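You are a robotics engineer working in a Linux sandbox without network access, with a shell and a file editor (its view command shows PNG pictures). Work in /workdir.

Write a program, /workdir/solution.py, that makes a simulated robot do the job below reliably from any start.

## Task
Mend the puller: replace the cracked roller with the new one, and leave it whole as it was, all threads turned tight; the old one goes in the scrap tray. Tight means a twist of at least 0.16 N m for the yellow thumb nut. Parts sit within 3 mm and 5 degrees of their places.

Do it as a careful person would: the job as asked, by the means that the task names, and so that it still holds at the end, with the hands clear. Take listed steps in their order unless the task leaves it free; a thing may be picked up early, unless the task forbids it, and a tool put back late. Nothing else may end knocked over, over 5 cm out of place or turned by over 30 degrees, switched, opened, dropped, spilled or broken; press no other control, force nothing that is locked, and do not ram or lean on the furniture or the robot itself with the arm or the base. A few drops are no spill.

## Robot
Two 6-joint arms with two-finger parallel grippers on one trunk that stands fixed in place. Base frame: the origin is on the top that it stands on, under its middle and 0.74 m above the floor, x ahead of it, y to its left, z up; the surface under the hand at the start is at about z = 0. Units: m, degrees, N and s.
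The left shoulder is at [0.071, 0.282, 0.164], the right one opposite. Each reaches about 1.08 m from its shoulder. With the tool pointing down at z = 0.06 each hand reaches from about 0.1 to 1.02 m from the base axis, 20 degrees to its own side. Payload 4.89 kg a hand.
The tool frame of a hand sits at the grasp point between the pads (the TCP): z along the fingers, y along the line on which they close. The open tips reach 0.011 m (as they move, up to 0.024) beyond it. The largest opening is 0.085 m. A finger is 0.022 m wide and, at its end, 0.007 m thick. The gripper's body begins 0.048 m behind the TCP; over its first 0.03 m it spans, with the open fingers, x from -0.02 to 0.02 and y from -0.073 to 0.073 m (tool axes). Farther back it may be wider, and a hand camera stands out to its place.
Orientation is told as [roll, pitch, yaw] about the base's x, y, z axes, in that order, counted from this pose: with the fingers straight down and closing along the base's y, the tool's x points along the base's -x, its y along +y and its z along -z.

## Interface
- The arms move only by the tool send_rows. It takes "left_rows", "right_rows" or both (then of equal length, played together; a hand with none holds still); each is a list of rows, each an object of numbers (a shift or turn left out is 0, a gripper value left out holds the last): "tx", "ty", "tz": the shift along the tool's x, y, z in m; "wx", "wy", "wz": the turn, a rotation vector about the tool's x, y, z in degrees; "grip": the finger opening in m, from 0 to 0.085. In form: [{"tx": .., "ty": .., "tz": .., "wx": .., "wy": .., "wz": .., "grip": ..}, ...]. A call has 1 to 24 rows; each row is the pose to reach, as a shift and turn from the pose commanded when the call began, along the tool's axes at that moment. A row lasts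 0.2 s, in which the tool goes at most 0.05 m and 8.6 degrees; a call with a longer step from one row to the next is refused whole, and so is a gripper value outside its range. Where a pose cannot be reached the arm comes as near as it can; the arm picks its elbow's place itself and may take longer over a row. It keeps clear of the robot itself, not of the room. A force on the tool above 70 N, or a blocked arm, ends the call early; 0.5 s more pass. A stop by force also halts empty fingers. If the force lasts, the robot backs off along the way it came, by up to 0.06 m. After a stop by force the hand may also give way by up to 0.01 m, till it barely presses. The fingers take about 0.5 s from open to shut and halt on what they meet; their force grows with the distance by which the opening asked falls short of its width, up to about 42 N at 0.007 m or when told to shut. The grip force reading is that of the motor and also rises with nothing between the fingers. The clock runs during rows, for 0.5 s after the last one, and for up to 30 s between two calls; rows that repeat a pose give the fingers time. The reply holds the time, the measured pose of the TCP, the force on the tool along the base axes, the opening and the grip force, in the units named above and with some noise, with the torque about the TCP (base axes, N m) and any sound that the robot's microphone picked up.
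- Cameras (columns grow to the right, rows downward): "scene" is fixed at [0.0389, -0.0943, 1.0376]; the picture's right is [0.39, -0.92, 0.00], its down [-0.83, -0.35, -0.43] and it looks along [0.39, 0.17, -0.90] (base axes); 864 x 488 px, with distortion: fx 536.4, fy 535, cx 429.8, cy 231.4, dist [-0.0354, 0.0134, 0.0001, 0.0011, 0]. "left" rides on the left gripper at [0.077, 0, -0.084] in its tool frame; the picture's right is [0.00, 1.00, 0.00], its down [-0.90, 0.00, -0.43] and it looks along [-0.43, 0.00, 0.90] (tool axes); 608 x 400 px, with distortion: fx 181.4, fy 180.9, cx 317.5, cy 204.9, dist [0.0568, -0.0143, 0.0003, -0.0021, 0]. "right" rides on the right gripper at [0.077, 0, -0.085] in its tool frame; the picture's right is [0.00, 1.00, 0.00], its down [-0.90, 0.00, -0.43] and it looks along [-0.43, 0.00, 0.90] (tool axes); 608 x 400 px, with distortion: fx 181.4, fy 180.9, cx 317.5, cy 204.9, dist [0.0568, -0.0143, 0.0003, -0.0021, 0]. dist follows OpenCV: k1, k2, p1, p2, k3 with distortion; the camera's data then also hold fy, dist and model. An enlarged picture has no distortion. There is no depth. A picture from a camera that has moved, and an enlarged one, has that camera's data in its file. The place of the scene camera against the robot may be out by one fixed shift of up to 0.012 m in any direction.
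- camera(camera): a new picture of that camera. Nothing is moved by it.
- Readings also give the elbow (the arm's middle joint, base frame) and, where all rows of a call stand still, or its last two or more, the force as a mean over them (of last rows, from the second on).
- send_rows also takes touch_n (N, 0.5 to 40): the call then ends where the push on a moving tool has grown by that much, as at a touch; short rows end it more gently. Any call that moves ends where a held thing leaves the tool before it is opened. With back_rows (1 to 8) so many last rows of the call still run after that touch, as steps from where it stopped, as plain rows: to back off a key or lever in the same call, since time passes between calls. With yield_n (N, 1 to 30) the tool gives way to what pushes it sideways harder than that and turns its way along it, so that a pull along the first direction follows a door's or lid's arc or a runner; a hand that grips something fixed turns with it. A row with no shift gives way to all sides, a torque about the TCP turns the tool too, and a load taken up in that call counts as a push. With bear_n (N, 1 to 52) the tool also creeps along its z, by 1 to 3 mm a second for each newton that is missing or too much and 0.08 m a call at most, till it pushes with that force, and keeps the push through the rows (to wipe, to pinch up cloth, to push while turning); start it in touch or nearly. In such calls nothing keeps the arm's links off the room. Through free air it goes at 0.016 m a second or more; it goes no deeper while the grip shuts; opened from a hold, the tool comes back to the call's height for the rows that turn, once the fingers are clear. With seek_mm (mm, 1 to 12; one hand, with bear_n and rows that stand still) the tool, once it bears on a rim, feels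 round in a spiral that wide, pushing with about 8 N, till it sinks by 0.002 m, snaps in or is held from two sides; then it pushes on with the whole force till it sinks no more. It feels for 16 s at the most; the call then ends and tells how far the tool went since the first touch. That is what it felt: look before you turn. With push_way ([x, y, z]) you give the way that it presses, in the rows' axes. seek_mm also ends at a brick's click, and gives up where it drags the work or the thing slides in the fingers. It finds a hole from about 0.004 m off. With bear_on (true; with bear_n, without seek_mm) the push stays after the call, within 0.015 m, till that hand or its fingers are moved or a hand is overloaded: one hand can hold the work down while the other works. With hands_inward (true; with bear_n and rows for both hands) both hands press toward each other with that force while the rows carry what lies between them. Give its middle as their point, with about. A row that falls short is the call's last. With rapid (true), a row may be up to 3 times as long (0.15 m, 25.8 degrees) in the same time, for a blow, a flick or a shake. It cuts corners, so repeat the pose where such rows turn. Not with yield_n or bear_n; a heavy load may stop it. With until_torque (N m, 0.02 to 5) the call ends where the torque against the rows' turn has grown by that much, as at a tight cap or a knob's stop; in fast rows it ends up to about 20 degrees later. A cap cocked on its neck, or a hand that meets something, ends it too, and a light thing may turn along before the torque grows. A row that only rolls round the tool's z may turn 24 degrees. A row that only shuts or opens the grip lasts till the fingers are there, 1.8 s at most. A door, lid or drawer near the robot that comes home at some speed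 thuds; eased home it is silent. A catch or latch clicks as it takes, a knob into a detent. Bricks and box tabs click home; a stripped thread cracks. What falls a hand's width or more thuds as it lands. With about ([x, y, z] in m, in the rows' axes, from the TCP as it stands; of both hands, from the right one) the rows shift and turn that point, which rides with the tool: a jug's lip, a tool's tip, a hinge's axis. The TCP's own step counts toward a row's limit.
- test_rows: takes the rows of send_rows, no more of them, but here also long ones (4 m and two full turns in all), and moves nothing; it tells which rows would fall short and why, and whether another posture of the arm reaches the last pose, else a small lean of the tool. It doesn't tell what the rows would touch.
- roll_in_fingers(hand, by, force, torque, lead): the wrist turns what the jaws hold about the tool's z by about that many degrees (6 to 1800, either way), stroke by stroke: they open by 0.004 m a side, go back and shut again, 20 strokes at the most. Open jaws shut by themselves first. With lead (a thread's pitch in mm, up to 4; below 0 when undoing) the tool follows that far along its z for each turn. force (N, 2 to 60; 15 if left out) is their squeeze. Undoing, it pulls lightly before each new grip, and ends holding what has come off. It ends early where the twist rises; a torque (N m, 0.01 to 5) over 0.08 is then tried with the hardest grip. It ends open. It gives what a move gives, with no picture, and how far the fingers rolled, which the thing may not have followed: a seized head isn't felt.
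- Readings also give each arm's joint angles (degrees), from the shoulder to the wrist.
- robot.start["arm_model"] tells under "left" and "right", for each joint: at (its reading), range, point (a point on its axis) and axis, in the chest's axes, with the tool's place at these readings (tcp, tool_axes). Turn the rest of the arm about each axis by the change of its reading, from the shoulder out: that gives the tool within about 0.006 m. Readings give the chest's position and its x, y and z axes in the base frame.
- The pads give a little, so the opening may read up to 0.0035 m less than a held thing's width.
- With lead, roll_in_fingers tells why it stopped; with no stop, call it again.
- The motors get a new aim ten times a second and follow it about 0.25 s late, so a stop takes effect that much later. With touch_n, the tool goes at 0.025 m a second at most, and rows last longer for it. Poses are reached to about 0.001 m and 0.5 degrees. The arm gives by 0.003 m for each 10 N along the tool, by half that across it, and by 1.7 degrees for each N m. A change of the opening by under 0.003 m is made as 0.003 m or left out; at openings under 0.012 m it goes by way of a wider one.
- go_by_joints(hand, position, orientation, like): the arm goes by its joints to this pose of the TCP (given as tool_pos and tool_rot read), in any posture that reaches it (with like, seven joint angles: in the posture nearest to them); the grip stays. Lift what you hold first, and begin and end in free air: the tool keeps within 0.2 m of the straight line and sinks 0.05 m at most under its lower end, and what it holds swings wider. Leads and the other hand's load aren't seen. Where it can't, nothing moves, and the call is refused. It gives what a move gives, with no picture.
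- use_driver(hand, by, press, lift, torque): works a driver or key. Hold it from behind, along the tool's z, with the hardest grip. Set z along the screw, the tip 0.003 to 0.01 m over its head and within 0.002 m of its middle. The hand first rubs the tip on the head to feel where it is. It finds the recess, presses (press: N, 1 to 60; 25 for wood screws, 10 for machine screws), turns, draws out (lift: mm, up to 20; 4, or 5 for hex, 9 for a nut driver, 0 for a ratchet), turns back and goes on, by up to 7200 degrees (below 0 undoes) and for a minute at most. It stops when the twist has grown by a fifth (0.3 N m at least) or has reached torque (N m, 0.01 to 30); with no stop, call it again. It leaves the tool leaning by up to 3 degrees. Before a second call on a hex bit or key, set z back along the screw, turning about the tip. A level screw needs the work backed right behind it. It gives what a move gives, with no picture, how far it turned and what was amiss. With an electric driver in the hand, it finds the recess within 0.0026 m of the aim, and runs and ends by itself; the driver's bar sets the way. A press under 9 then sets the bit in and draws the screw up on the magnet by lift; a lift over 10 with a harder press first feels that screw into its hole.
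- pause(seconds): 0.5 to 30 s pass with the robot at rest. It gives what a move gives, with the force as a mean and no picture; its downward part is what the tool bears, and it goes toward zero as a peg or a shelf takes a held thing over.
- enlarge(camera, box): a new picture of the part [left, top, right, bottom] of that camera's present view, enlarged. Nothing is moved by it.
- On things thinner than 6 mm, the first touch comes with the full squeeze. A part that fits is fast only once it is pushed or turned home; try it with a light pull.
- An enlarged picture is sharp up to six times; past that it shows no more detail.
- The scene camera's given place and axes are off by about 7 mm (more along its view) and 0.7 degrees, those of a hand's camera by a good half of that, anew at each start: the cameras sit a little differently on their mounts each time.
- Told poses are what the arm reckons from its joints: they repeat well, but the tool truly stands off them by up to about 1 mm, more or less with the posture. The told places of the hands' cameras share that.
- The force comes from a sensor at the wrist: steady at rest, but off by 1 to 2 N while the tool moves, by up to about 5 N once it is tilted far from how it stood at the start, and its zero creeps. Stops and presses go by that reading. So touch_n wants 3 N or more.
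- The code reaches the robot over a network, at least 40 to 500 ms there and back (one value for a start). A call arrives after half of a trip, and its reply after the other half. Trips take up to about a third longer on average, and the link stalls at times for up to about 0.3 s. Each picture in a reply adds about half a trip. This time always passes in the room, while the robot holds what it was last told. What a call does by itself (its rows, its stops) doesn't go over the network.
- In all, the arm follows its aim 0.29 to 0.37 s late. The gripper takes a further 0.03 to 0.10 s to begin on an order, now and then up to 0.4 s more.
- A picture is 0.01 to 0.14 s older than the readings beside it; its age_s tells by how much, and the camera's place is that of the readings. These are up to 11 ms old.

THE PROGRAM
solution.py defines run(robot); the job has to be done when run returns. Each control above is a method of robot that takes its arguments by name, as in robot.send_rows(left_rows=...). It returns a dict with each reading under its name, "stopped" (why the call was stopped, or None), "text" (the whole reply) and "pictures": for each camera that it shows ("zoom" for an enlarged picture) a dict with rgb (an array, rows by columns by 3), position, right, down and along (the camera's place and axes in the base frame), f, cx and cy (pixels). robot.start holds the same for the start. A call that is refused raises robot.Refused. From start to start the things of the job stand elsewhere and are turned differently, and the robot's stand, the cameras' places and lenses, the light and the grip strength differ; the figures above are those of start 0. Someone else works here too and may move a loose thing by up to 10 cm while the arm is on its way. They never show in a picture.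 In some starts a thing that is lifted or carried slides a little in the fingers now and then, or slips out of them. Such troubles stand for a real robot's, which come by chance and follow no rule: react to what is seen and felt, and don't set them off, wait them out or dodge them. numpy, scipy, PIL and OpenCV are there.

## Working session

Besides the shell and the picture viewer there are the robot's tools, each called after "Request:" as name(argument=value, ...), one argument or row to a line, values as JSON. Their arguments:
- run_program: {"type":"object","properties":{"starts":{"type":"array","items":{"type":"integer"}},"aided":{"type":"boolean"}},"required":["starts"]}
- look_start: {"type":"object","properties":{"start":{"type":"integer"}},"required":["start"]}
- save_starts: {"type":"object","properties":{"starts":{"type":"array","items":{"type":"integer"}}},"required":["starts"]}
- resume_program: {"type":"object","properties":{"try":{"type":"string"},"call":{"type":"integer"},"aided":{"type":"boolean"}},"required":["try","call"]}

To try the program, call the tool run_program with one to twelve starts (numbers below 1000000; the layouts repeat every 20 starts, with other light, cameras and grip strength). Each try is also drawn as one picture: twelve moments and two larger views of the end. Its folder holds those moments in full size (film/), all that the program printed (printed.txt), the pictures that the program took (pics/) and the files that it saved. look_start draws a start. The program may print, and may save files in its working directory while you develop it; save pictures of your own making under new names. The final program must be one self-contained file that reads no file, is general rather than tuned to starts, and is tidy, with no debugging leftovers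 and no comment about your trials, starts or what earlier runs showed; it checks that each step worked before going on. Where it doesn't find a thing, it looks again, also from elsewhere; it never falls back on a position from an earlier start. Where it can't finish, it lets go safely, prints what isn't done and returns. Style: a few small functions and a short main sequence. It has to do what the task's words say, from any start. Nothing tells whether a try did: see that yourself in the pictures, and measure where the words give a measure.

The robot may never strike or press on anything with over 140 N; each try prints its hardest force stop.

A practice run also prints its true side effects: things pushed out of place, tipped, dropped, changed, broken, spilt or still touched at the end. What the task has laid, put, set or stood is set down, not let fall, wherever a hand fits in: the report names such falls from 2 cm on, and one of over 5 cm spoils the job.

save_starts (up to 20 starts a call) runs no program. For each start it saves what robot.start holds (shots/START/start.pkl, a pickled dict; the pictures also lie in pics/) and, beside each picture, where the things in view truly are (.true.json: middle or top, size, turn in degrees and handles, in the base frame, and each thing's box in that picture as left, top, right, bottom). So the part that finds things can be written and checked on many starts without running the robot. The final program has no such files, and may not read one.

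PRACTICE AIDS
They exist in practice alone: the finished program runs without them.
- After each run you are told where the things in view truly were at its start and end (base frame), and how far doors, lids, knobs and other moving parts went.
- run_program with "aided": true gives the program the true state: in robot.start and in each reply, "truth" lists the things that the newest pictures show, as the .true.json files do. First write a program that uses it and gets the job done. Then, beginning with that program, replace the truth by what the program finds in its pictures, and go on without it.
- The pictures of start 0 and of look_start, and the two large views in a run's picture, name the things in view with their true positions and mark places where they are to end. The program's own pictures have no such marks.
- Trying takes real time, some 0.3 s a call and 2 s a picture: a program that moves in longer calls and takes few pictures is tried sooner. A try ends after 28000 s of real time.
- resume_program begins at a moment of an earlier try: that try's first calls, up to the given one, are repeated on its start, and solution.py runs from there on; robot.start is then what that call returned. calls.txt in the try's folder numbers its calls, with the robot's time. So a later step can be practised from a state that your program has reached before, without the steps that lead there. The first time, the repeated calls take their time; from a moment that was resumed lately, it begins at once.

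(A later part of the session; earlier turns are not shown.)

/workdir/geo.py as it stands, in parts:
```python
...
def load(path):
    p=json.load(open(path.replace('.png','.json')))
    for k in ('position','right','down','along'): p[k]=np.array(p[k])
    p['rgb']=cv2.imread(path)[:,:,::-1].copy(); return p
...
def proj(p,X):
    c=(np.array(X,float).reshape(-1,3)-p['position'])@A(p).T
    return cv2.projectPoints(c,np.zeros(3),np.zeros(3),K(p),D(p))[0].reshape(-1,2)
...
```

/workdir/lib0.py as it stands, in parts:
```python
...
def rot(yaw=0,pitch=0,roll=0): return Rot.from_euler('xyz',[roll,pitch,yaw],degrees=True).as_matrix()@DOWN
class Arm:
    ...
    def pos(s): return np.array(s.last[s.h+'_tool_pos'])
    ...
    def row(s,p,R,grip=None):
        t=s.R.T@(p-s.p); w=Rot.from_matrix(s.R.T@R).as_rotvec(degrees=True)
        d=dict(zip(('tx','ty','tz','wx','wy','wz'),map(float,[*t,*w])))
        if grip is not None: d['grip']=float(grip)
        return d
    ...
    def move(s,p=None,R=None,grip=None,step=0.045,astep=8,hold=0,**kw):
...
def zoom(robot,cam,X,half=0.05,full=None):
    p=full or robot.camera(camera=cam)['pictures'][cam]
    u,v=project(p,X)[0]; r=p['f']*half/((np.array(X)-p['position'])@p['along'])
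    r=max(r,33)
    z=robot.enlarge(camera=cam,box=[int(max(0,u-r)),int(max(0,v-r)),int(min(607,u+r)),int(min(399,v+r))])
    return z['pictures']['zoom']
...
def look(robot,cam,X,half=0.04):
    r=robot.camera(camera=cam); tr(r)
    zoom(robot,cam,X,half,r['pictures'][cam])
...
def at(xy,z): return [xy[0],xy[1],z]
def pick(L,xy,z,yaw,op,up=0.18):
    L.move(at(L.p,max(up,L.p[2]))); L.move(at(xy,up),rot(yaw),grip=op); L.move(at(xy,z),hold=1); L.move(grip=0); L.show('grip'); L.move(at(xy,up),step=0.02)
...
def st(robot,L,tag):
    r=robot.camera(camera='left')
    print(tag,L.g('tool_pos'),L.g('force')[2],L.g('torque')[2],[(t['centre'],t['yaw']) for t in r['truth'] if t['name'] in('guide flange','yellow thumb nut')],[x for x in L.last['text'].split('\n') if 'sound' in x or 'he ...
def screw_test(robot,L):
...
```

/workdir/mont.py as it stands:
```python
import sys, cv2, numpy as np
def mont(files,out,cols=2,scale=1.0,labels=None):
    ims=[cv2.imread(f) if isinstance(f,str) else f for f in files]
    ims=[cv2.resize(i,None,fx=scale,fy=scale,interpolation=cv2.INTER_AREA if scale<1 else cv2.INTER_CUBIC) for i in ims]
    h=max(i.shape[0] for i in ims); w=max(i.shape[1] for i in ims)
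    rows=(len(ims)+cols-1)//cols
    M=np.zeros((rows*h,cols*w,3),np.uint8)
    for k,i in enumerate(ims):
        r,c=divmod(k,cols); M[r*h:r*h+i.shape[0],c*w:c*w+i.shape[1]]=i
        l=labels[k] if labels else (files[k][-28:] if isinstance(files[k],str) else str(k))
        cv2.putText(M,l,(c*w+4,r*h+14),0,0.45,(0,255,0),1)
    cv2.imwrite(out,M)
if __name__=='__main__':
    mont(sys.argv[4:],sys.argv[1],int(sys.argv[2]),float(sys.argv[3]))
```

```bash
cd /workdir; cat runs/036_start0/printed.txt | cut -c1-200
```

```text
grip t 236.8 pos [0.1892, 0.0303, 0.0261] [-0.1, 0.3, -89.9] F [0.2, -0.4, 0.0] T [0.04, 0.03, 0.0] op 0.0299 41.1 J [52.7, 7.8, 0.0, 136.0, 143.5, 90.1, -37.3] stop None
on [0.3002 0.0248 0.1396] 0.0 0.02 [([0.3, 0.024, 0.098], -90.0), ([0.3, 0.024, 0.122], 90.0)] []
rolled [0.3002 0.0242 0.137 ] 0.3 -0.02 [([0.3, 0.024, 0.098], -90.0), ([0.3, 0.024, 0.118], 169.0)] []
rolled [0.3004 0.0242 0.135 ] -0.2 -0.03 [([0.3, 0.024, 0.098], -90.0), ([0.3, 0.024, 0.115], -10.0)] []
shut [0.3002 0.0238 0.1353] 0.1 -0.01 [([0.3, 0.024, 0.098], -90.0), ([0.3, 0.024, 0.115], -10.0)] []
90 [0.3001 0.0238 0.1352] -0.2 0.0 [([0.3, 0.024, 0.098], -90.0), ([0.3, 0.024, 0.115], -30.0)] []
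55 [0.2999 0.0239 0.1351] -0.2 0.0 [([0.3, 0.024, 0.098], -90.0), ([0.3, 0.024, 0.115], -65.0)] []
10 [0.2998 0.0243 0.1349] -0.4 0.02 [([0.3, 0.024, 0.098], -90.0), ([0.3, 0.024, 0.115], -110.0)] []
4 [0.2998 0.0244 0.1348] -0.5 0.01 [([0.3, 0.024, 0.098], -90.0), ([0.3, 0.024, 0.115], -116.0)] []
-2 [0.2998 0.0244 0.1348] -0.5 0.01 [([0.3, 0.024, 0.098], -90.0), ([0.3, 0.024, 0.115], -122.0)] []
-8 [0.2999 0.0244 0.1348] 0.0 0.01 [([0.3, 0.024, 0.098], -90.0), ([0.3, 0.024, 0.115], -128.0)] []
-14 [0.2999 0.0244 0.1348] -0.2 0.0 [([0.3, 0.024, 0.098], -90.0), ([0.3, 0.024, 0.115], -134.0)] []
-20 [0.2999 0.0245 0.1348] -0.6 0.03 [([0.3, 0.024, 0.098], -90.0), ([0.3, 0.024, 0.115], -140.0)] []
-26 [0.2999 0.0245 0.1347] -0.8 0.0 [([0.3, 0.024, 0.098], -90.0), ([0.3, 0.024, 0.115], -146.0)] []
-32 [0.2999 0.0245 0.1347] -0.1 0.0 [([0.3, 0.024, 0.098], -90.0), ([0.3, 0.024, 0.115], -152.0)] []
-38 [0.2999 0.0245 0.1347] -0.9 0.0 [([0.3, 0.024, 0.098], -90.0), ([0.3, 0.024, 0.115], -158.0)] []
-44 [0.3    0.0246 0.1347] -0.1 0.01 [([0.3, 0.024, 0.098], -90.0), ([0.3, 0.024, 0.115], -164.0)] []
-50 [0.3    0.0246 0.1347] -0.4 0.02 [([0.3, 0.024, 0.098], -90.0), ([0.3, 0.024, 0.115], -170.0)] []
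-56 [0.3    0.0246 0.1346] 0.3 0.01 [([0.3, 0.024, 0.098], -90.0), ([0.3, 0.024, 0.115], -176.0)] []
-62 [0.3    0.0246 0.1346] -0.2 0.01 [([0.3, 0.024, 0.098], -90.0), ([0.3, 0.024, 0.115], 178.0)] []
-68 [0.3001 0.0246 0.1346] 0.0 0.02 [([0.3, 0.024, 0.098], -90.0), ([0.3, 0.024, 0.115], 172.0)] []
-74 [0.3001 0.0246 0.1346] -0.4 0.03 [([0.3, 0.024, 0.098], -90.0), ([0.3, 0.024, 0.115], 166.0)] []
-80 [0.3001 0.0246 0.1345] -0.1 0.0 [([0.3, 0.024, 0.098], -90.0), ([0.3, 0.024, 0.115], 160.0)] []
-86 [0.3001 0.0246 0.1345] 0.3 0.02 [([0.3, 0.024, 0.098], -90.0), ([0.3, 0.024, 0.115], 154.0)] []
-92 [0.3001 0.0246 0.1345] -0.5 0.01 [([0.3, 0.024, 0.098], -90.0), ([0.3, 0.024, 0.115], 148.0)] []
-98 [0.3002 0.0246 0.1345] -0.7 0.01 [([0.3, 0.024, 0.098], -90.0), ([0.3, 0.024, 0.115], 142.0)] []
-104 [0.3002 0.0246 0.1345] 0.4 0.03 [([0.3, 0.024, 0.098], -90.0), ([0.3, 0.024, 0.114], 136.0)] []
-110 [0.3002 0.0246 0.1344] 0.2 0.0 [([0.3, 0.024, 0.098], -90.0), ([0.3, 0.024, 0.114], 130.0)] []
-116 [0.3002 0.0245 0.1344] -0.5 0.01 [([0.3, 0.024, 0.098], -90.0), ([0.3, 0.024, 0.114], 124.0)] []
-122 [0.3002 0.0245 0.1344] -0.1 0.01 [([0.3, 0.024, 0.098], -90.0), ([0.3, 0.024, 0.114], 118.0)] []
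-128 [0.3003 0.0244 0.1344] -0.4 0.08 [([0.3, 0.024, 0.098], -90.0), ([0.3, 0.024, 0.114], 112.0)] []
-134 [0.3005 0.0242 0.1344] -0.3 0.17 [([0.3, 0.024, 0.098], -90.0), ([0.3, 0.024, 0.114], 106.0)] []
-140 [0.3005 0.0241 0.1344] -0.2 0.22 [([0.3, 0.024, 0.098], -90.0), ([0.3, 0.024, 0.114], 100.0)] []
-146 [0.3004 0.0241 0.1344] 0.1 0.25 [([0.3, 0.024, 0.098], -90.0), ([0.3, 0.024, 0.114], 95.0)] []
-152 [0.3004 0.0241 0.1344] -0.6 0.33 [([0.3, 0.024, 0.098], -90.0), ([0.3, 0.024, 0.114], 89.0)] []
-151 [0.3004 0.0241 0.1344] -0.3 -0.3 [([0.3, 0.024, 0.098], -90.0), ([0.3, 0.024, 0.114], 89.0)] []
-150 [0.3004 0.0241 0.1344] -0.4 -0.31 [([0.3, 0.024, 0.098], -90.0), ([0.3, 0.024, 0.114], 89.0)] []
-148 [0.3004 0.0241 0.1344] -0.6 -0.33 [([0.3, 0.024, 0.098], -90.0), ([0.3, 0.024, 0.114], 91.0)] []
-144 [0.3003 0.0241 0.1344] -0.5 -0.32 [([0.3, 0.024, 0.098], -90.0), ([0.3, 0.024, 0.114], 95.0)] []
-136 [0.3003 0.0241 0.1345] -0.6 -0.19 [([0.3, 0.024, 0.098], -90.0), ([0.3, 0.024, 0.114], 104.0)] []
-128 [0.3004 0.0241 0.1345] 0.5 -0.09 [([0.3, 0.024, 0.098], -90.0), ([0.3, 0.024, 0.114], 112.0)] []
-120 [0.3004 0.0242 0.1345] -0.1 -0.05 [([0.3, 0.024, 0.098], -90.0), ([0.3, 0.024, 0.114], 120.0)] []
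```

```bash
cd /workdir; tail -8 solution.py; sed -i 's/list(range(90,20,-35))+list(range(10,-200,-6))/list(range(90,-101,-38))+list(range(-106,-215,-6))/' lib0.py; cat lib0.py body.py > solution.py
```

```text
        if L.g('torque')[2]>0.3: break
    for d in (1,2,4,8,16,24,32):
        L.move(R=rot(y+d),astep=4); st(robot,L,y+d)
def run(robot):
    L=Arm(robot,'left')
    L.move(grip=0.045)
    pick(L,[0.1896,0.0295],0.026,-90,0.05)
    screw_test(robot,L)
```

Request:
resume_program(
  try="runs/018_start0",
  call=43,
  aided=true,
)

```text
start 0: the program ran to its end; ended at 419 s after 63 calls; force stops 0; side effects: wp nut is still touched; picture: runs/037_start0/film.png
truly, at the start (base frame, m): new roller middle [0.343, 0.23, 0.02], turned 41.0 degrees; guide flange middle [0.3, 0.024, 0.098], turned -90.0 degrees; yellow thumb nut middle [0.3, 0.024, 0.114], turned -90.0 degrees; cracked roller middle [0.3, 0.024, 0.07], turned -90.0 degrees; scrap tray top [0.3, -0.27, 0.004], turned 90.0 degrees; leaflet middle [0.546, -0.043, 0.133], turned -93.0 degrees; thread cone middle [0.453, -0.4, 0.068], turned 3.0 degrees; scrap tray middle [0.3, -0.27, 0.015], turned -90.0 degrees
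truly, at the end (base frame, m): new roller middle [0.343, 0.23, 0.02], turned 41.0 degrees; guide flange middle [0.3, 0.024, 0.098], turned -90.0 degrees; yellow thumb nut middle [0.3, 0.024, 0.114], turned 119.0 degrees; cracked roller middle [0.3, 0.024, 0.07], turned -90.0 degrees; scrap tray top [0.3, -0.27, 0.004], turned 90.0 degrees; leaflet middle [0.546, -0.043, 0.133], turned -93.0 degrees; thread cone middle [0.453, -0.4, 0.068], turned 3.0 degrees; scrap tray middle [0.3, -0.27, 0.015], turned -90.0 degrees
.01 [([0.3, 0.024, 0.098], -90.0), ([0.3, 0.024, 0.118], 170.0)] []
rolled [0.2999 0.0237 0.1343] -0.8 -0.01 [([0.3, 0.024, 0.098], -90.0), ([0.3, 0.024, 0.115], -10.0)] []
shut [0.3003 0.0235 0.1351] 2.6 -0.04 [([0.3, 0.024, 0.098], -90.0), ([0.3, 0.024, 0.115], -10.0)] []
90 [0.3002 0.0235 0.135 ] 2.5 0.0 [([0.3, 0.024, 0.098], -90.0), ([0.3, 0.024, 0.115], -30.0)] []
52 [0.2999 0.0237 0.1349] 2.3 0.02 [([0.3, 0.024, 0.098], -90.0), ([0.3, 0.024, 0.115], -68.0)] []
14 [0.2999 0.0239 0.1347] 3.7 -0.01 [([0.3, 0.024, 0.098], -90.0), ([0.3, 0.024, 0.115], -105.0)] []
-24 [0.2997 0.0243 0.1348] 2.9 0.02 [([0.3, 0.024, 0.098], -90.0), ([0.3, 0.024, 0.115], -144.0)] []
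-62 [0.2998 0.0244 0.1347] 2.6 0.0 [([0.3, 0.024, 0.098], -90.0), ([0.3, 0.024, 0.115], 178.0)] []
-100 [0.3    0.0244 0.1345] 3.3 0.01 [([0.3, 0.024, 0.098], -90.0), ([0.3, 0.024, 0.115], 140.0)] []
-106 [0.3    0.0244 0.1345] 2.9 0.01 [([0.3, 0.024, 0.098], -90.0), ([0.3, 0.024, 0.114], 134.0)] []
-112 [0.3001 0.0244 0.1345] -0.2 0.02 [([0.3, 0.024, 0.098], -90.0), ([0.3, 0.024, 0.114], 128.0)] []
-118 [0.3001 0.0244 0.1345] -0.1 0.02 [([0.3, 0.024, 0.098], -90.0), ([0.3, 0.024, 0.114], 122.0)] []
-124 [0.3001 0.0244 0.1344] -0.8 0.0 [([0.3, 0.024, 0.098], -90.0), ([0.3, 0.024, 0.114], 117.0)] []
-130 [0.3001 0.0244 0.1344] 0.0 0.08 [([0.3, 0.024, 0.098], -90.0), ([0.3, 0.024, 0.114], 110.0)] []
-136 [0.3002 0.0243 0.1344] -0.4 0.15 [([0.3, 0.024, 0.098], -90.0), ([0.3, 0.024, 0.114], 105.0)] []
-142 [0.3002 0.0243 0.1344] -0.1 0.21 [([0.3, 0.024, 0.098], -90.0), ([0.3, 0.024, 0.114], 99.0)] []
-148 [0.3002 0.0243 0.1344] -0.8 0.27 [([0.3, 0.024, 0.098], -90.0), ([0.3, 0.024, 0.114], 93.0)] []
-154 [0.3007 0.0243 0.134 ] -0.4 0.45 [([0.3, 0.024, 0.098], -90.0), ([0.3, 0.024, 0.114], 89.0)] []
-153 [0.3007 0.0243 0.134 ] -0.8 0.01 [([0.3, 0.024, 0.098], -90.0), ([0.3, 0.024, 0.114], 89.0)] []
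-152 [0.3007 0.0243 0.134 ] 0.0 -0.15 [([0.3, 0.024, 0.098], -90.0), ([0.3, 0.024, 0.114], 89.0)] []
-150 [0.3006 0.0243 0.134 ] -0.4 -0.26 [([0.3, 0.024, 0.098], -90.0), ([0.3, 0.024, 0.114], 91.0)] []
-146 [0.3006 0.0244 0.1341] -0.2 -0.29 [([0.3, 0.024, 0.098], -90.0), ([0.3, 0.024, 0.114], 95.0)] []
-138 [0.3005 0.0244 0.1341] -0.5 -0.2 [([0.3, 0.024, 0.098], -90.0), ([0.3, 0.024, 0.114], 103.0)] []
-130 [0.3005 0.0244 0.1341] -0.1 -0.13 [([0.3, 0.024, 0.098], -90.0), ([0.3, 0.024, 0.114], 111.0)] []
-122 [0.3004 0.0244 0.1341] -0.3 -0.05 [([0.3, 0.024, 0.098], -90.0), ([0.3, 0.024, 0.114], 119.0)] []
```

```bash
cd /workdir; ls runs | tail -2; cat runs/037_start0/printed.txt | cut -c1-200
```

```text
036_start0
037_start0
grip t 241.6 pos [0.1898, 0.0301, 0.0262] [-0.1, 0.1, -89.9] F [-0.1, 0.0, 0.6] T [0.01, -0.02, -0.01] op 0.0299 41.7 J [52.5, 7.9, 0.0, 136.0, 143.6, 90.0, -37.4] stop None
on [0.3003 0.0243 0.1399] 1.0 0.01 [([0.3, 0.024, 0.098], -90.0), ([0.3, 0.024, 0.122], 90.0)] []
rolled [0.3006 0.0242 0.1367] -0.5 -0.01 [([0.3, 0.024, 0.098], -90.0), ([0.3, 0.024, 0.118], 170.0)] []
rolled [0.2999 0.0237 0.1343] -0.8 -0.01 [([0.3, 0.024, 0.098], -90.0), ([0.3, 0.024, 0.115], -10.0)] []
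shut [0.3003 0.0235 0.1351] 2.6 -0.04 [([0.3, 0.024, 0.098], -90.0), ([0.3, 0.024, 0.115], -10.0)] []
90 [0.3002 0.0235 0.135 ] 2.5 0.0 [([0.3, 0.024, 0.098], -90.0), ([0.3, 0.024, 0.115], -30.0)] []
52 [0.2999 0.0237 0.1349] 2.3 0.02 [([0.3, 0.024, 0.098], -90.0), ([0.3, 0.024, 0.115], -68.0)] []
14 [0.2999 0.0239 0.1347] 3.7 -0.01 [([0.3, 0.024, 0.098], -90.0), ([0.3, 0.024, 0.115], -105.0)] []
-24 [0.2997 0.0243 0.1348] 2.9 0.02 [([0.3, 0.024, 0.098], -90.0), ([0.3, 0.024, 0.115], -144.0)] []
-62 [0.2998 0.0244 0.1347] 2.6 0.0 [([0.3, 0.024, 0.098], -90.0), ([0.3, 0.024, 0.115], 178.0)] []
-100 [0.3    0.0244 0.1345] 3.3 0.01 [([0.3, 0.024, 0.098], -90.0), ([0.3, 0.024, 0.115], 140.0)] []
-106 [0.3    0.0244 0.1345] 2.9 0.01 [([0.3, 0.024, 0.098], -90.0), ([0.3, 0.024, 0.114], 134.0)] []
-112 [0.3001 0.0244 0.1345] -0.2 0.02 [([0.3, 0.024, 0.098], -90.0), ([0.3, 0.024, 0.114], 128.0)] []
-118 [0.3001 0.0244 0.1345] -0.1 0.02 [([0.3, 0.024, 0.098], -90.0), ([0.3, 0.024, 0.114], 122.0)] []
-124 [0.3001 0.0244 0.1344] -0.8 0.0 [([0.3, 0.024, 0.098], -90.0), ([0.3, 0.024, 0.114], 117.0)] []
-130 [0.3001 0.0244 0.1344] 0.0 0.08 [([0.3, 0.024, 0.098], -90.0), ([0.3, 0.024, 0.114], 110.0)] []
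-136 [0.3002 0.0243 0.1344] -0.4 0.15 [([0.3, 0.024, 0.098], -90.0), ([0.3, 0.024, 0.114], 105.0)] []
-142 [0.3002 0.0243 0.1344] -0.1 0.21 [([0.3, 0.024, 0.098], -90.0), ([0.3, 0.024, 0.114], 99.0)] []
-148 [0.3002 0.0243 0.1344] -0.8 0.27 [([0.3, 0.024, 0.098], -90.0), ([0.3, 0.024, 0.114], 93.0)] []
-154 [0.3007 0.0243 0.134 ] -0.4 0.45 [([0.3, 0.024, 0.098], -90.0), ([0.3, 0.024, 0.114], 89.0)] []
-153 [0.3007 0.0243 0.134 ] -0.8 0.01 [([0.3, 0.024, 0.098], -90.0), ([0.3, 0.024, 0.114], 89.0)] []
-152 [0.3007 0.0243 0.134 ] 0.0 -0.15 [([0.3, 0.024, 0.098], -90.0), ([0.3, 0.024, 0.114], 89.0)] []
-150 [0.3006 0.0243 0.134 ] -0.4 -0.26 [([0.3, 0.024, 0.098], -90.0), ([0.3, 0.024, 0.114], 91.0)] []
-146 [0.3006 0.0244 0.1341] -0.2 -0.29 [([0.3, 0.024, 0.098], -90.0), ([0.3, 0.024, 0.114], 95.0)] []
-138 [0.3005 0.0244 0.1341] -0.5 -0.2 [([0.3, 0.024, 0.098], -90.0), ([0.3, 0.024, 0.114], 103.0)] []
-130 [0.3005 0.0244 0.1341] -0.1 -0.13 [([0.3, 0.024, 0.098], -90.0), ([0.3, 0.024, 0.114], 111.0)] []
-122 [0.3004 0.0244 0.1341] -0.3 -0.05 [([0.3, 0.024, 0.098], -90.0), ([0.3, 0.024, 0.114], 119.0)] []
```

```bash
cd /workdir; python3 - <<'E'
from geo import *
import glob
def plane(p,x,y0,y1,z0,z1,res=0.00005):
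    ys=np.arange(y0,y1,res); zs=np.arange(z0,z1,res); Y,Z=np.meshgrid(ys,zs)
    uv=proj(p,np.c_[np.full(Y.size,x),Y.ravel(),Z.ravel()]).reshape(*Y.shape,2).astype(np.float32)
    return cv2.remap(p['rgb'].astype(np.float32).mean(2),uv[...,0],uv[...,1],cv2.INTER_CUBIC,borderMode=cv2.BORDER_REPLICATE)
for r in ('032','033','034','035'):
    fs=sorted(glob.glob(f'runs/{r}_start0/pics/*zoom.png'))
    for f in fs:
        p=load(f)
        a=plane(p,0.3,0.018,0.031,0.1175,0.1215); b=plane(p,0.318,-0.036,-0.014,0.081,0.0865)
        pr=a[:,70:130].mean(1); k=25+pr[25:48].argmin(); w=np.clip(min(pr[k-9],pr[k+9])-pr[k-9:k+10],0,None); zh=(w*np.arange(k-9,k+10)).sum()/w.sum()
        e=-np.diff(cv2.GaussianBlur(b,(0,0),2),axis=0)
        cols=np.r_[100:175,230:290]
        E=np.clip(e[25:60,cols],0,None)**3; zp=((E*np.arange(25,60)[:,None]).sum(0)/E.sum(0)).mean()
        print(r,'%.3f %.3f diff %.3f'%(zh*.05,zp*.05,(zh-zp)*.05))
E
```

```text
032 1.829 1.840 diff -0.011
032 1.915 1.931 diff -0.016
032 1.899 1.904 diff -0.006
033 2.067 2.088 diff -0.021
033 2.057 2.079 diff -0.022
033 2.031 2.051 diff -0.020
034 1.816 1.835 diff -0.019
034 1.798 1.809 diff -0.011
034 1.874 1.882 diff -0.008
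035 1.886 1.881 diff 0.005
035 1.876 1.866 diff 0.010
035 1.865 1.864 diff 0.001
```

```bash
cd /workdir; cat > body.py <<'E'
def run(robot):
    L=Arm(robot,'left')
    p=L.p.copy()
    look(robot,'left',at(S,0.106),0.02)
    L.move(p+[0,0,0.045],step=0.01); st(robot,L,'up')
    L.move(p+[0,0,-0.001],step=0.005,hold=2); st(robot,L,'down')
    L.move(grip=0.045); look(robot,'left',at(S,0.106),0.02)
    pick(L,[0.1896,0.0295],0.026,-90,0.05)
    screw_test(robot,L)
E
cat lib0.py body.py > solution.py
```

```text
(no output)
```

Request:
resume_program(
  try="runs/018_start0",
  call=43,
  aided=true,
)

```text
start 0: the program ran to its end; ended at 426 s after 75 calls; force stops 0; side effects: wp nut is still touched; picture: runs/038_start0/film.png
truly, at the start (base frame, m): new roller middle [0.343, 0.23, 0.02], turned 41.0 degrees; guide flange middle [0.3, 0.024, 0.098], turned -90.0 degrees; yellow thumb nut middle [0.3, 0.024, 0.114], turned -90.0 degrees; cracked roller middle [0.3, 0.024, 0.07], turned -90.0 degrees; scrap tray top [0.3, -0.27, 0.004], turned 90.0 degrees; leaflet middle [0.546, -0.043, 0.133], turned -93.0 degrees; thread cone middle [0.453, -0.4, 0.068], turned 3.0 degrees; scrap tray middle [0.3, -0.27, 0.015], turned -90.0 degrees
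truly, at the end (base frame, m): new roller middle [0.343, 0.23, 0.02], turned 41.0 degrees; guide flange middle [0.301, 0.024, 0.098], turned -90.0 degrees; yellow thumb nut middle [0.3, 0.024, 0.114], turned 106.0 degrees; cracked roller middle [0.3, 0.024, 0.07], turned -90.0 degrees; scrap tray top [0.3, -0.27, 0.004], turned 90.0 degrees; leaflet middle [0.546, -0.043, 0.133], turned -93.0 degrees; thread cone middle [0.453, -0.4, 0.068], turned 3.0 degrees; scrap tray middle [0.3, -0.27, 0.015], turned -90.0 degrees
, 0.024, 0.115], -10.0)] []
90 [0.3002 0.0238 0.1333] -0.5 0.01 [([0.301, 0.024, 0.098], -90.0), ([0.3, 0.024, 0.115], -30.0)] []
52 [0.3    0.0239 0.1331] 0.1 0.01 [([0.301, 0.024, 0.098], -90.0), ([0.3, 0.024, 0.115], -68.0)] []
14 [0.2999 0.0241 0.133 ] -0.2 0.01 [([0.301, 0.024, 0.098], -90.0), ([0.3, 0.024, 0.115], -106.0)] []
-24 [0.2999 0.0243 0.1329] 0.0 0.0 [([0.301, 0.024, 0.098], -90.0), ([0.3, 0.024, 0.115], -144.0)] []
-62 [0.2998 0.0246 0.1325] -0.4 0.0 [([0.301, 0.024, 0.098], -90.0), ([0.3, 0.024, 0.115], 178.0)] []
-100 [0.3    0.0246 0.1324] 0.1 0.02 [([0.301, 0.024, 0.098], -90.0), ([0.3, 0.024, 0.115], 140.0)] []
-106 [0.3001 0.0246 0.1324] -0.1 0.0 [([0.301, 0.024, 0.098], -90.0), ([0.3, 0.024, 0.114], 134.0)] []
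-112 [0.3002 0.0246 0.1323] 0.4 0.01 [([0.301, 0.024, 0.098], -90.0), ([0.3, 0.024, 0.114], 128.0)] []
-118 [0.3002 0.0246 0.1323] -0.5 -0.01 [([0.301, 0.024, 0.098], -90.0), ([0.3, 0.024, 0.114], 122.0)] []
-124 [0.3002 0.0245 0.1323] -0.2 0.0 [([0.301, 0.024, 0.098], -90.0), ([0.3, 0.024, 0.114], 117.0)] []
-130 [0.3002 0.0245 0.1323] -0.1 0.03 [([0.301, 0.024, 0.098], -90.0), ([0.3, 0.024, 0.114], 110.0)] []
-136 [0.3002 0.0245 0.1323] 0.6 0.01 [([0.301, 0.024, 0.098], -90.0), ([0.3, 0.024, 0.114], 104.0)] []
-142 [0.3003 0.0244 0.1322] -0.2 0.0 [([0.301, 0.024, 0.098], -90.0), ([0.3, 0.024, 0.114], 98.0)] []
-148 [0.3003 0.0244 0.1322] -0.1 0.01 [([0.301, 0.024, 0.098], -90.0), ([0.3, 0.024, 0.114], 92.0)] []
-154 [0.3003 0.0243 0.1322] -0.4 0.02 [([0.301, 0.024, 0.098], -90.0), ([0.3, 0.024, 0.114], 86.0)] []
-160 [0.3003 0.0243 0.1322] -0.1 0.01 [([0.301, 0.024, 0.098], -90.0), ([0.3, 0.024, 0.114], 80.0)] []
-166 [0.3002 0.0243 0.1322] 0.3 0.37 [([0.301, 0.024, 0.098], -90.0), ([0.3, 0.024, 0.114], 75.0)] []
-165 [0.3002 0.0243 0.1321] 0.0 -0.19 [([0.301, 0.024, 0.098], -90.0), ([0.3, 0.024, 0.114], 75.0)] []
-164 [0.3002 0.0243 0.1322] -0.5 -0.05 [([0.301, 0.024, 0.098], -90.0), ([0.3, 0.024, 0.114], 76.0)] []
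-162 [0.3003 0.0243 0.1322] 0.2 -0.07 [([0.301, 0.024, 0.098], -90.0), ([0.3, 0.024, 0.114], 78.0)] []
-158 [0.3002 0.0243 0.1322] -0.1 -0.04 [([0.301, 0.024, 0.098], -90.0), ([0.3, 0.024, 0.114], 82.0)] []
-150 [0.3002 0.0243 0.1322] -0.3 -0.05 [([0.301, 0.024, 0.098], -90.0), ([0.3, 0.024, 0.114], 90.0)] []
-142 [0.3002 0.0244 0.1322] 0.2 -0.05 [([0.301, 0.024, 0.098], -90.0), ([0.3, 0.024, 0.114], 98.0)] []
-134 [0.3002 0.0244 0.1322] 0.8 -0.03 [([0.301, 0.024, 0.098], -90.0), ([0.3, 0.024, 0.114], 106.0)] []
```

```bash
cd /workdir; cat runs/038_start0/printed.txt | cut -c1-200; python3 mont.py v/a.png 2 1.0 runs/038_start0/pics/*zoom.png
```

```text
     new roller [0.343, 0.23, 0.02] 41.0 0
     guide flange [0.3, 0.024, 0.098] -90.0 0
     yellow thumb nut [0.19, 0.03, 0.008] 90.0 0
     cracked roller [0.3, 0.024, 0.07] -90.0 0
up [0.3007 0.0241 0.1643] 0.6 -0.04 [([0.3, 0.024, 0.143], -90.0), ([0.19, 0.03, 0.008], 90.0)] []
down [0.3009 0.0238 0.1196] 3.0 0.01 [([0.301, 0.024, 0.098], -90.0), ([0.19, 0.03, 0.008], 90.0)] []
     new roller [0.343, 0.23, 0.02] 41.0 0
     guide flange [0.301, 0.024, 0.098] -90.0 0
     yellow thumb nut [0.19, 0.03, 0.008] 90.0 0
     cracked roller [0.3, 0.024, 0.07] -90.0 0
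grip t 246.7 pos [0.1893, 0.0301, 0.026] [-0.2, 0.2, -90.0] F [-0.1, -0.4, 0.4] T [0.05, -0.01, 0.0] op 0.0299 41.1 J [52.6, 7.9, 0.0, 136.0, 143.7, 90.0, -37.4] stop None
on [0.3001 0.0245 0.1394] 0.8 -0.01 [([0.301, 0.024, 0.098], -90.0), ([0.3, 0.024, 0.122], 90.0)] []
rolled [0.2999 0.0242 0.136 ] -0.1 -0.01 [([0.301, 0.024, 0.098], -90.0), ([0.3, 0.024, 0.118], 170.0)] []
rolled [0.2999 0.0241 0.1334] -0.2 -0.04 [([0.301, 0.024, 0.098], -90.0), ([0.3, 0.024, 0.115], -10.0)] []
shut [0.3003 0.0239 0.1334] 0.0 -0.04 [([0.301, 0.024, 0.098], -90.0), ([0.3, 0.024, 0.115], -10.0)] []
90 [0.3002 0.0238 0.1333] -0.5 0.01 [([0.301, 0.024, 0.098], -90.0), ([0.3, 0.024, 0.115], -30.0)] []
52 [0.3    0.0239 0.1331] 0.1 0.01 [([0.301, 0.024, 0.098], -90.0), ([0.3, 0.024, 0.115], -68.0)] []
14 [0.2999 0.0241 0.133 ] -0.2 0.01 [([0.301, 0.024, 0.098], -90.0), ([0.3, 0.024, 0.115], -106.0)] []
-24 [0.2999 0.0243 0.1329] 0.0 0.0 [([0.301, 0.024, 0.098], -90.0), ([0.3, 0.024, 0.115], -144.0)] []
-62 [0.2998 0.0246 0.1325] -0.4 0.0 [([0.301, 0.024, 0.098], -90.0), ([0.3, 0.024, 0.115], 178.0)] []
-100 [0.3    0.0246 0.1324] 0.1 0.02 [([0.301, 0.024, 0.098], -90.0), ([0.3, 0.024, 0.115], 140.0)] []
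-106 [0.3001 0.0246 0.1324] -0.1 0.0 [([0.301, 0.024, 0.098], -90.0), ([0.3, 0.024, 0.114], 134.0)] []
-112 [0.3002 0.0246 0.1323] 0.4 0.01 [([0.301, 0.024, 0.098], -90.0), ([0.3, 0.024, 0.114], 128.0)] []
-118 [0.3002 0.0246 0.1323] -0.5 -0.01 [([0.301, 0.024, 0.098], -90.0), ([0.3, 0.024, 0.114], 122.0)] []
-124 [0.3002 0.0245 0.1323] -0.2 0.0 [([0.301, 0.024, 0.098], -90.0), ([0.3, 0.024, 0.114], 117.0)] []
-130 [0.3002 0.0245 0.1323] -0.1 0.03 [([0.301, 0.024, 0.098], -90.0), ([0.3, 0.024, 0.114], 110.0)] []
-136 [0.3002 0.0245 0.1323] 0.6 0.01 [([0.301, 0.024, 0.098], -90.0), ([0.3, 0.024, 0.114], 104.0)] []
-142 [0.3003 0.0244 0.1322] -0.2 0.0 [([0.301, 0.024, 0.098], -90.0), ([0.3, 0.024, 0.114], 98.0)] []
-148 [0.3003 0.0244 0.1322] -0.1 0.01 [([0.301, 0.024, 0.098], -90.0), ([0.3, 0.024, 0.114], 92.0)] []
-154 [0.3003 0.0243 0.1322] -0.4 0.02 [([0.301, 0.024, 0.098], -90.0), ([0.3, 0.024, 0.114], 86.0)] []
-160 [0.3003 0.0243 0.1322] -0.1 0.01 [([0.301, 0.024, 0.098], -90.0), ([0.3, 0.024, 0.114], 80.0)] []
-166 [0.3002 0.0243 0.1322] 0.3 0.37 [([0.301, 0.024, 0.098], -90.0), ([0.3, 0.024, 0.114], 75.0)] []
-165 [0.3002 0.0243 0.1321] 0.0 -0.19 [([0.301, 0.024, 0.098], -90.0), ([0.3, 0.024, 0.114], 75.0)] []
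-164 [0.3002 0.0243 0.1322] -0.5 -0.05 [([0.301, 0.024, 0.098], -90.0), ([0.3, 0.024, 0.114], 76.0)] []
-162 [0.3003 0.0243 0.1322] 0.2 -0.07 [([0.301, 0.024, 0.098], -90.0), ([0.3, 0.024, 0.114], 78.0)] []
-158 [0.3002 0.0243 0.1322] -0.1 -0.04 [([0.301, 0.024, 0.098], -90.0), ([0.3, 0.024, 0.114], 82.0)] []
-150 [0.3002 0.0243 0.1322] -0.3 -0.05 [([0.301, 0.024, 0.098], -90.0), ([0.3, 0.024, 0.114], 90.0)] []
-142 [0.3002 0.0244 0.1322] 0.2 -0.05 [([0.301, 0.024, 0.098], -90.0), ([0.3, 0.024, 0.114], 98.0)] []
-134 [0.3002 0.0244 0.1322] 0.8 -0.03 [([0.301, 0.024, 0.098], -90.0), ([0.3, 0.024, 0.114], 106.0)] []
```

View /workdir/v/a.png

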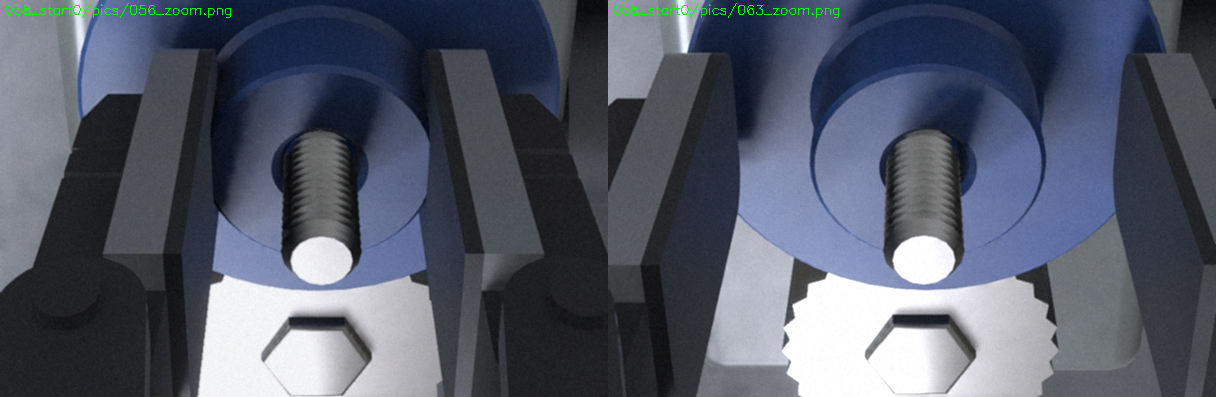

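```bash
cd /workdir; head -60 runs/038_start0/calls.txt | tail -18 | tr '\n' ';'; cat >> lib0.py <<'E'
def fine(L,p,tol=0.00015,axes=(0,1)):
    p=np.array(p,float); log=[]
    for k in range(12):
        e=p-L.pos(); m=np.zeros(3); m[list(axes)]=1; e*=m; log.append(np.round(e*1000,1).tolist())
        if np.abs(e).max()<tol: break
        L.move(L.p+0.8*e)
    print('fine',log,'cmd',(L.p-p)*1000)
E
cat > body.py <<'E'
def run(robot):
    L=Arm(robot,'left')
    L.move(at(S,0.1195),rot(-90),grip=0.034)
    fine(L,[0.3001,0.024,0.1195],axes=(0,))
    L.move(grip=0); st(robot,L,'shut'); L.move(grip=0.045); look(robot,'left',at(S,0.106),0.02)
    pick(L,[0.1896,0.0295],0.026,-90,0.05)
    screw_test(robot,L)
E
cat lib0.py body.py > solution.py
```

```text
43 234.9 s send_rows;44 235.0 s camera;45 235.1 s enlarge;46 236.8 s send_rows;47 236.9 s camera;48 240.0 s send_rows;49 240.1 s camera;50 241.2 s send_rows;51 241.3 s camera;52 241.4 s enlarge;53 242.5 s send_rows;54 243.8 s send_rows;55 245.5 s send_rows;56 246.7 s send_rows;57 249.0 s send_rows;58 250.3 s send_rows;59 251.1 s send_rows;60 253.0 s send_rows;
```

Request:
resume_program(
  try="runs/038_start0",
  call=50,
  aided=true,
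)

```text
start 0: the program ran to its end; ended at 440 s after 80 calls; force stops 0; side effects: wp nut is still touched; picture: runs/039_start0/film.png
truly, at the start (base frame, m): new roller middle [0.343, 0.23, 0.02], turned 41.0 degrees; guide flange middle [0.3, 0.024, 0.098], turned -90.0 degrees; yellow thumb nut middle [0.3, 0.024, 0.114], turned -90.0 degrees; cracked roller middle [0.3, 0.024, 0.07], turned -90.0 degrees; scrap tray top [0.3, -0.27, 0.004], turned 90.0 degrees; leaflet middle [0.546, -0.043, 0.133], turned -93.0 degrees; thread cone middle [0.453, -0.4, 0.068], turned 3.0 degrees; scrap tray middle [0.3, -0.27, 0.015], turned -90.0 degrees
truly, at the end (base frame, m): new roller middle [0.343, 0.23, 0.02], turned 41.0 degrees; guide flange middle [0.3, 0.024, 0.098], turned -90.0 degrees; yellow thumb nut middle [0.3, 0.024, 0.114], turned 120.0 degrees; cracked roller middle [0.3, 0.024, 0.07], turned -90.0 degrees; scrap tray top [0.3, -0.27, 0.004], turned 90.0 degrees; leaflet middle [0.546, -0.043, 0.133], turned -93.0 degrees; thread cone middle [0.453, -0.4, 0.068], turned 3.0 degrees; scrap tray middle [0.3, -0.27, 0.015], turned -90.0 degrees
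-0.01 [([0.3, 0.024, 0.098], -90.0), ([0.3, 0.024, 0.118], 170.0)] []
rolled [0.3001 0.0239 0.1352] 0.4 -0.02 [([0.3, 0.024, 0.098], -90.0), ([0.3, 0.024, 0.115], -9.0)] []
shut [0.3002 0.024  0.1358] -0.5 0.0 [([0.3, 0.024, 0.098], -90.0), ([0.3, 0.024, 0.115], -9.0)] []
90 [0.3002 0.024  0.1357] -0.2 0.0 [([0.3, 0.024, 0.098], -90.0), ([0.3, 0.024, 0.115], -30.0)] []
52 [0.3002 0.0239 0.1356] 0.0 0.01 [([0.3, 0.024, 0.098], -90.0), ([0.3, 0.024, 0.115], -68.0)] []
14 [0.3001 0.024  0.1355] -0.2 0.01 [([0.3, 0.024, 0.098], -90.0), ([0.3, 0.024, 0.115], -105.0)] []
-24 [0.3001 0.024  0.1353] -0.3 0.02 [([0.3, 0.024, 0.098], -90.0), ([0.3, 0.024, 0.115], -144.0)] []
-62 [0.2999 0.0243 0.1352] -0.2 0.0 [([0.3, 0.024, 0.098], -90.0), ([0.3, 0.024, 0.115], 179.0)] []
-100 [0.2999 0.0244 0.1351] 0.1 -0.01 [([0.3, 0.024, 0.098], -90.0), ([0.3, 0.024, 0.115], 141.0)] []
-106 [0.3    0.0244 0.135 ] -0.4 0.01 [([0.3, 0.024, 0.098], -90.0), ([0.3, 0.024, 0.114], 135.0)] []
-112 [0.3    0.0245 0.135 ] 0.1 0.0 [([0.3, 0.024, 0.098], -90.0), ([0.3, 0.024, 0.114], 129.0)] []
-118 [0.3    0.0244 0.135 ] 0.7 0.0 [([0.3, 0.024, 0.098], -90.0), ([0.3, 0.024, 0.114], 123.0)] []
-124 [0.2999 0.0244 0.135 ] -0.1 0.01 [([0.3, 0.024, 0.098], -90.0), ([0.3, 0.024, 0.114], 117.0)] []
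-130 [0.3    0.0244 0.135 ] 0.1 0.09 [([0.3, 0.024, 0.098], -90.0), ([0.3, 0.024, 0.114], 111.0)] []
-136 [0.3    0.0244 0.1349] -0.1 0.16 [([0.3, 0.024, 0.098], -90.0), ([0.3, 0.024, 0.114], 105.0)] []
-142 [0.3    0.0244 0.1349] -0.3 0.22 [([0.3, 0.024, 0.098], -90.0), ([0.3, 0.024, 0.114], 99.0)] []
-148 [0.3    0.0244 0.1349] -0.5 0.28 [([0.3, 0.024, 0.098], -90.0), ([0.3, 0.024, 0.114], 93.0)] []
-154 [0.3001 0.0244 0.1349] -0.1 0.45 [([0.3, 0.024, 0.098], -90.0), ([0.3, 0.024, 0.114], 89.0)] []
-153 [0.3001 0.0244 0.1349] 0.5 0.05 [([0.3, 0.024, 0.098], -90.0), ([0.3, 0.024, 0.114], 89.0)] []
-152 [0.3    0.0244 0.1349] -0.2 -0.32 [([0.3, 0.024, 0.098], -90.0), ([0.3, 0.024, 0.114], 89.0)] []
-150 [0.3    0.0244 0.1349] -0.4 -0.34 [([0.3, 0.024, 0.098], -90.0), ([0.3, 0.024, 0.114], 92.0)] []
-146 [0.3    0.0244 0.1349] -0.2 -0.29 [([0.3, 0.024, 0.098], -90.0), ([0.3, 0.024, 0.114], 95.0)] []
-138 [0.3    0.0245 0.1349] 0.2 -0.19 [([0.3, 0.024, 0.098], -90.0), ([0.3, 0.024, 0.114], 103.0)] []
-130 [0.3    0.0244 0.1349] -0.2 -0.11 [([0.3, 0.024, 0.098], -90.0), ([0.3, 0.024, 0.114], 112.0)] []
-122 [0.3    0.0245 0.1349] -0.8 -0.02 [([0.3, 0.024, 0.098], -90.0), ([0.3, 0.024, 0.114], 120.0)] []
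```

```bash
cd /workdir; cat runs/039_start0/printed.txt | cut -c1-300; python3 mont.py v/a.png 2 1.0 runs/039_start0/pics/*zoom.png
```

```text
fine [[0.6, -0.0, 0.0], [-0.3, -0.0, 0.0], [-0.2, -0.0, 0.0], [-0.2, -0.0, 0.0], [0.7, -0.0, 0.0], [-0.2, -0.0, 0.0], [-0.2, -0.0, 0.0], [-0.2, -0.0, 0.0], [1.0, -0.0, 0.0], [-0.3, -0.0, -0.0], [-0.3, -0.0, -0.0], [-0.3, -0.0, -0.0]] cmd [-0.02  0.    0.  ]
shut [0.3003 0.0244 0.1196] 1.0 -0.03 [([0.3, 0.024, 0.098], -90.0), ([0.19, 0.03, 0.008], 90.0)] []
     new roller [0.343, 0.23, 0.02] 41.0 0
     guide flange [0.3, 0.024, 0.098] -90.0 0
     yellow thumb nut [0.19, 0.03, 0.008] 90.0 0
     cracked roller [0.3, 0.024, 0.07] -90.0 0
grip t 261.2 pos [0.1893, 0.0297, 0.0262] [-0.2, 0.1, -90.0] F [0.0, -0.3, 0.8] T [0.02, -0.01, 0.0] op 0.0299 41.8 J [52.6, 7.8, 0.0, 136.0, 143.6, 89.9, -37.4] stop None
on [0.3001 0.0245 0.1402] 1.5 -0.04 [([0.3, 0.024, 0.098], -90.0), ([0.3, 0.024, 0.122], 90.0)] []
rolled [0.2999 0.0242 0.1374] 0.2 -0.01 [([0.3, 0.024, 0.098], -90.0), ([0.3, 0.024, 0.118], 170.0)] []
rolled [0.3001 0.0239 0.1352] 0.4 -0.02 [([0.3, 0.024, 0.098], -90.0), ([0.3, 0.024, 0.115], -9.0)] []
shut [0.3002 0.024  0.1358] -0.5 0.0 [([0.3, 0.024, 0.098], -90.0), ([0.3, 0.024, 0.115], -9.0)] []
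90 [0.3002 0.024  0.1357] -0.2 0.0 [([0.3, 0.024, 0.098], -90.0), ([0.3, 0.024, 0.115], -30.0)] []
52 [0.3002 0.0239 0.1356] 0.0 0.01 [([0.3, 0.024, 0.098], -90.0), ([0.3, 0.024, 0.115], -68.0)] []
14 [0.3001 0.024  0.1355] -0.2 0.01 [([0.3, 0.024, 0.098], -90.0), ([0.3, 0.024, 0.115], -105.0)] []
-24 [0.3001 0.024  0.1353] -0.3 0.02 [([0.3, 0.024, 0.098], -90.0), ([0.3, 0.024, 0.115], -144.0)] []
-62 [0.2999 0.0243 0.1352] -0.2 0.0 [([0.3, 0.024, 0.098], -90.0), ([0.3, 0.024, 0.115], 179.0)] []
-100 [0.2999 0.0244 0.1351] 0.1 -0.01 [([0.3, 0.024, 0.098], -90.0), ([0.3, 0.024, 0.115], 141.0)] []
-106 [0.3    0.0244 0.135 ] -0.4 0.01 [([0.3, 0.024, 0.098], -90.0), ([0.3, 0.024, 0.114], 135.0)] []
-112 [0.3    0.0245 0.135 ] 0.1 0.0 [([0.3, 0.024, 0.098], -90.0), ([0.3, 0.024, 0.114], 129.0)] []
-118 [0.3    0.0244 0.135 ] 0.7 0.0 [([0.3, 0.024, 0.098], -90.0), ([0.3, 0.024, 0.114], 123.0)] []
-124 [0.2999 0.0244 0.135 ] -0.1 0.01 [([0.3, 0.024, 0.098], -90.0), ([0.3, 0.024, 0.114], 117.0)] []
-130 [0.3    0.0244 0.135 ] 0.1 0.09 [([0.3, 0.024, 0.098], -90.0), ([0.3, 0.024, 0.114], 111.0)] []
-136 [0.3    0.0244 0.1349] -0.1 0.16 [([0.3, 0.024, 0.098], -90.0), ([0.3, 0.024, 0.114], 105.0)] []
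-142 [0.3    0.0244 0.1349] -0.3 0.22 [([0.3, 0.024, 0.098], -90.0), ([0.3, 0.024, 0.114], 99.0)] []
-148 [0.3    0.0244 0.1349] -0.5 0.28 [([0.3, 0.024, 0.098], -90.0), ([0.3, 0.024, 0.114], 93.0)] []
-154 [0.3001 0.0244 0.1349] -0.1 0.45 [([0.3, 0.024, 0.098], -90.0), ([0.3, 0.024, 0.114], 89.0)] []
-153 [0.3001 0.0244 0.1349] 0.5 0.05 [([0.3, 0.024, 0.098], -90.0), ([0.3, 0.024, 0.114], 89.0)] []
-152 [0.3    0.0244 0.1349] -0.2 -0.32 [([0.3, 0.024, 0.098], -90.0), ([0.3, 0.024, 0.114], 89.0)] []
-150 [0.3    0.0244 0.1349] -0.4 -0.34 [([0.3, 0.024, 0.098], -90.0), ([0.3, 0.024, 0.114], 92.0)] []
-146 [0.3    0.0244 0.1349] -0.2 -0.29 [([0.3, 0.024, 0.098], -90.0), ([0.3, 0.024, 0.114], 95.0)] []
-138 [0.3    0.0245 0.1349] 0.2 -0.19 [([0.3, 0.024, 0.098], -90.0), ([0.3, 0.024, 0.114], 103.0)] []
-130 [0.3    0.0244 0.1349] -0.2 -0.11 [([0.3, 0.024, 0.098], -90.0), ([0.3, 0.024, 0.114], 112.0)] []
-122 [0.3    0.0245 0.1349] -0.8 -0.02 [([0.3, 0.024, 0.098], -90.0), ([0.3, 0.024, 0.114], 120.0)] []
```

View /workdir/v/a.png

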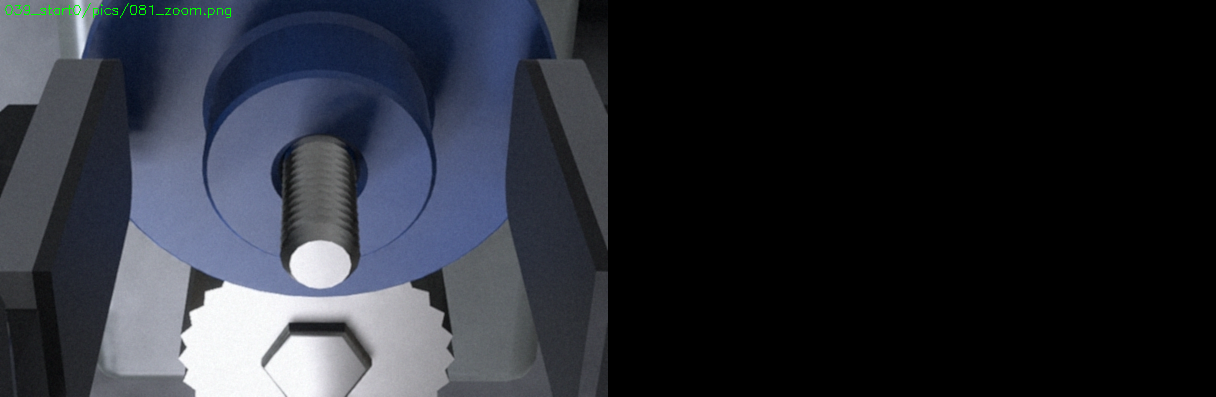

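```bash
cd /workdir; cat > body.py <<'E'
def rows(L,P,**kw):
    L.last=L.r.send_rows(left_rows=[L.row(p,L.R) for p in P],**kw); L.p=P[-1]
def run(robot):
    L=Arm(robot,'left'); rng=np.random.default_rng(0)
    L.move(at(S,0.15),rot(-90),grip=0.05)
    def spiral(T,r,n,k,hold=1,dz=0): return [T+r*(1-i/n)*np.array([np.cos(i*2*np.pi/k),np.sin(i*2*np.pi/k),dz*np.cos(i*2*np.pi/k+1)]) for i in range(n)]+[T]*hold
    M={'plain':lambda T:[T],'hold4':lambda T:[T]*5,'hold12':lambda T:[T]*12,'sp1.5x12k4':lambda T:spiral(T,.0015,12,4),'sp1x16k5':lambda T:spiral(T,.001,16,5),'sp.6x12k4':lambda T:spiral(T,.0006,12,4),'sp1.5x20k3':lambda T:spiral(T,.0015,20,3,dz=1)}
    for name,f in M.items():
        E=[]
        for k in range(8):
            T=np.array([0.3,0.024,0.15])+rng.uniform(-1,1,3)*0.004
            rows(L,f(T)); E.append((L.pos()-T)*1000)
        E=np.array(E); print(name,'mean',E.mean(0),'rms',np.sqrt((E**2).mean(0)),'max',np.abs(E).max(0))
    T=np.array([0.3,0.024,0.15]); rows(L,[T])
    for k in range(10): L.last=robot.pause(seconds=1); print((L.pos()-T)*1000)
    for k in range(16): rows(L,[T+[0.0001*k,0,0]]); print(k,(L.pos()-T)*1000)
E
cat lib0.py body.py > solution.py
```

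```text
(no output)
```

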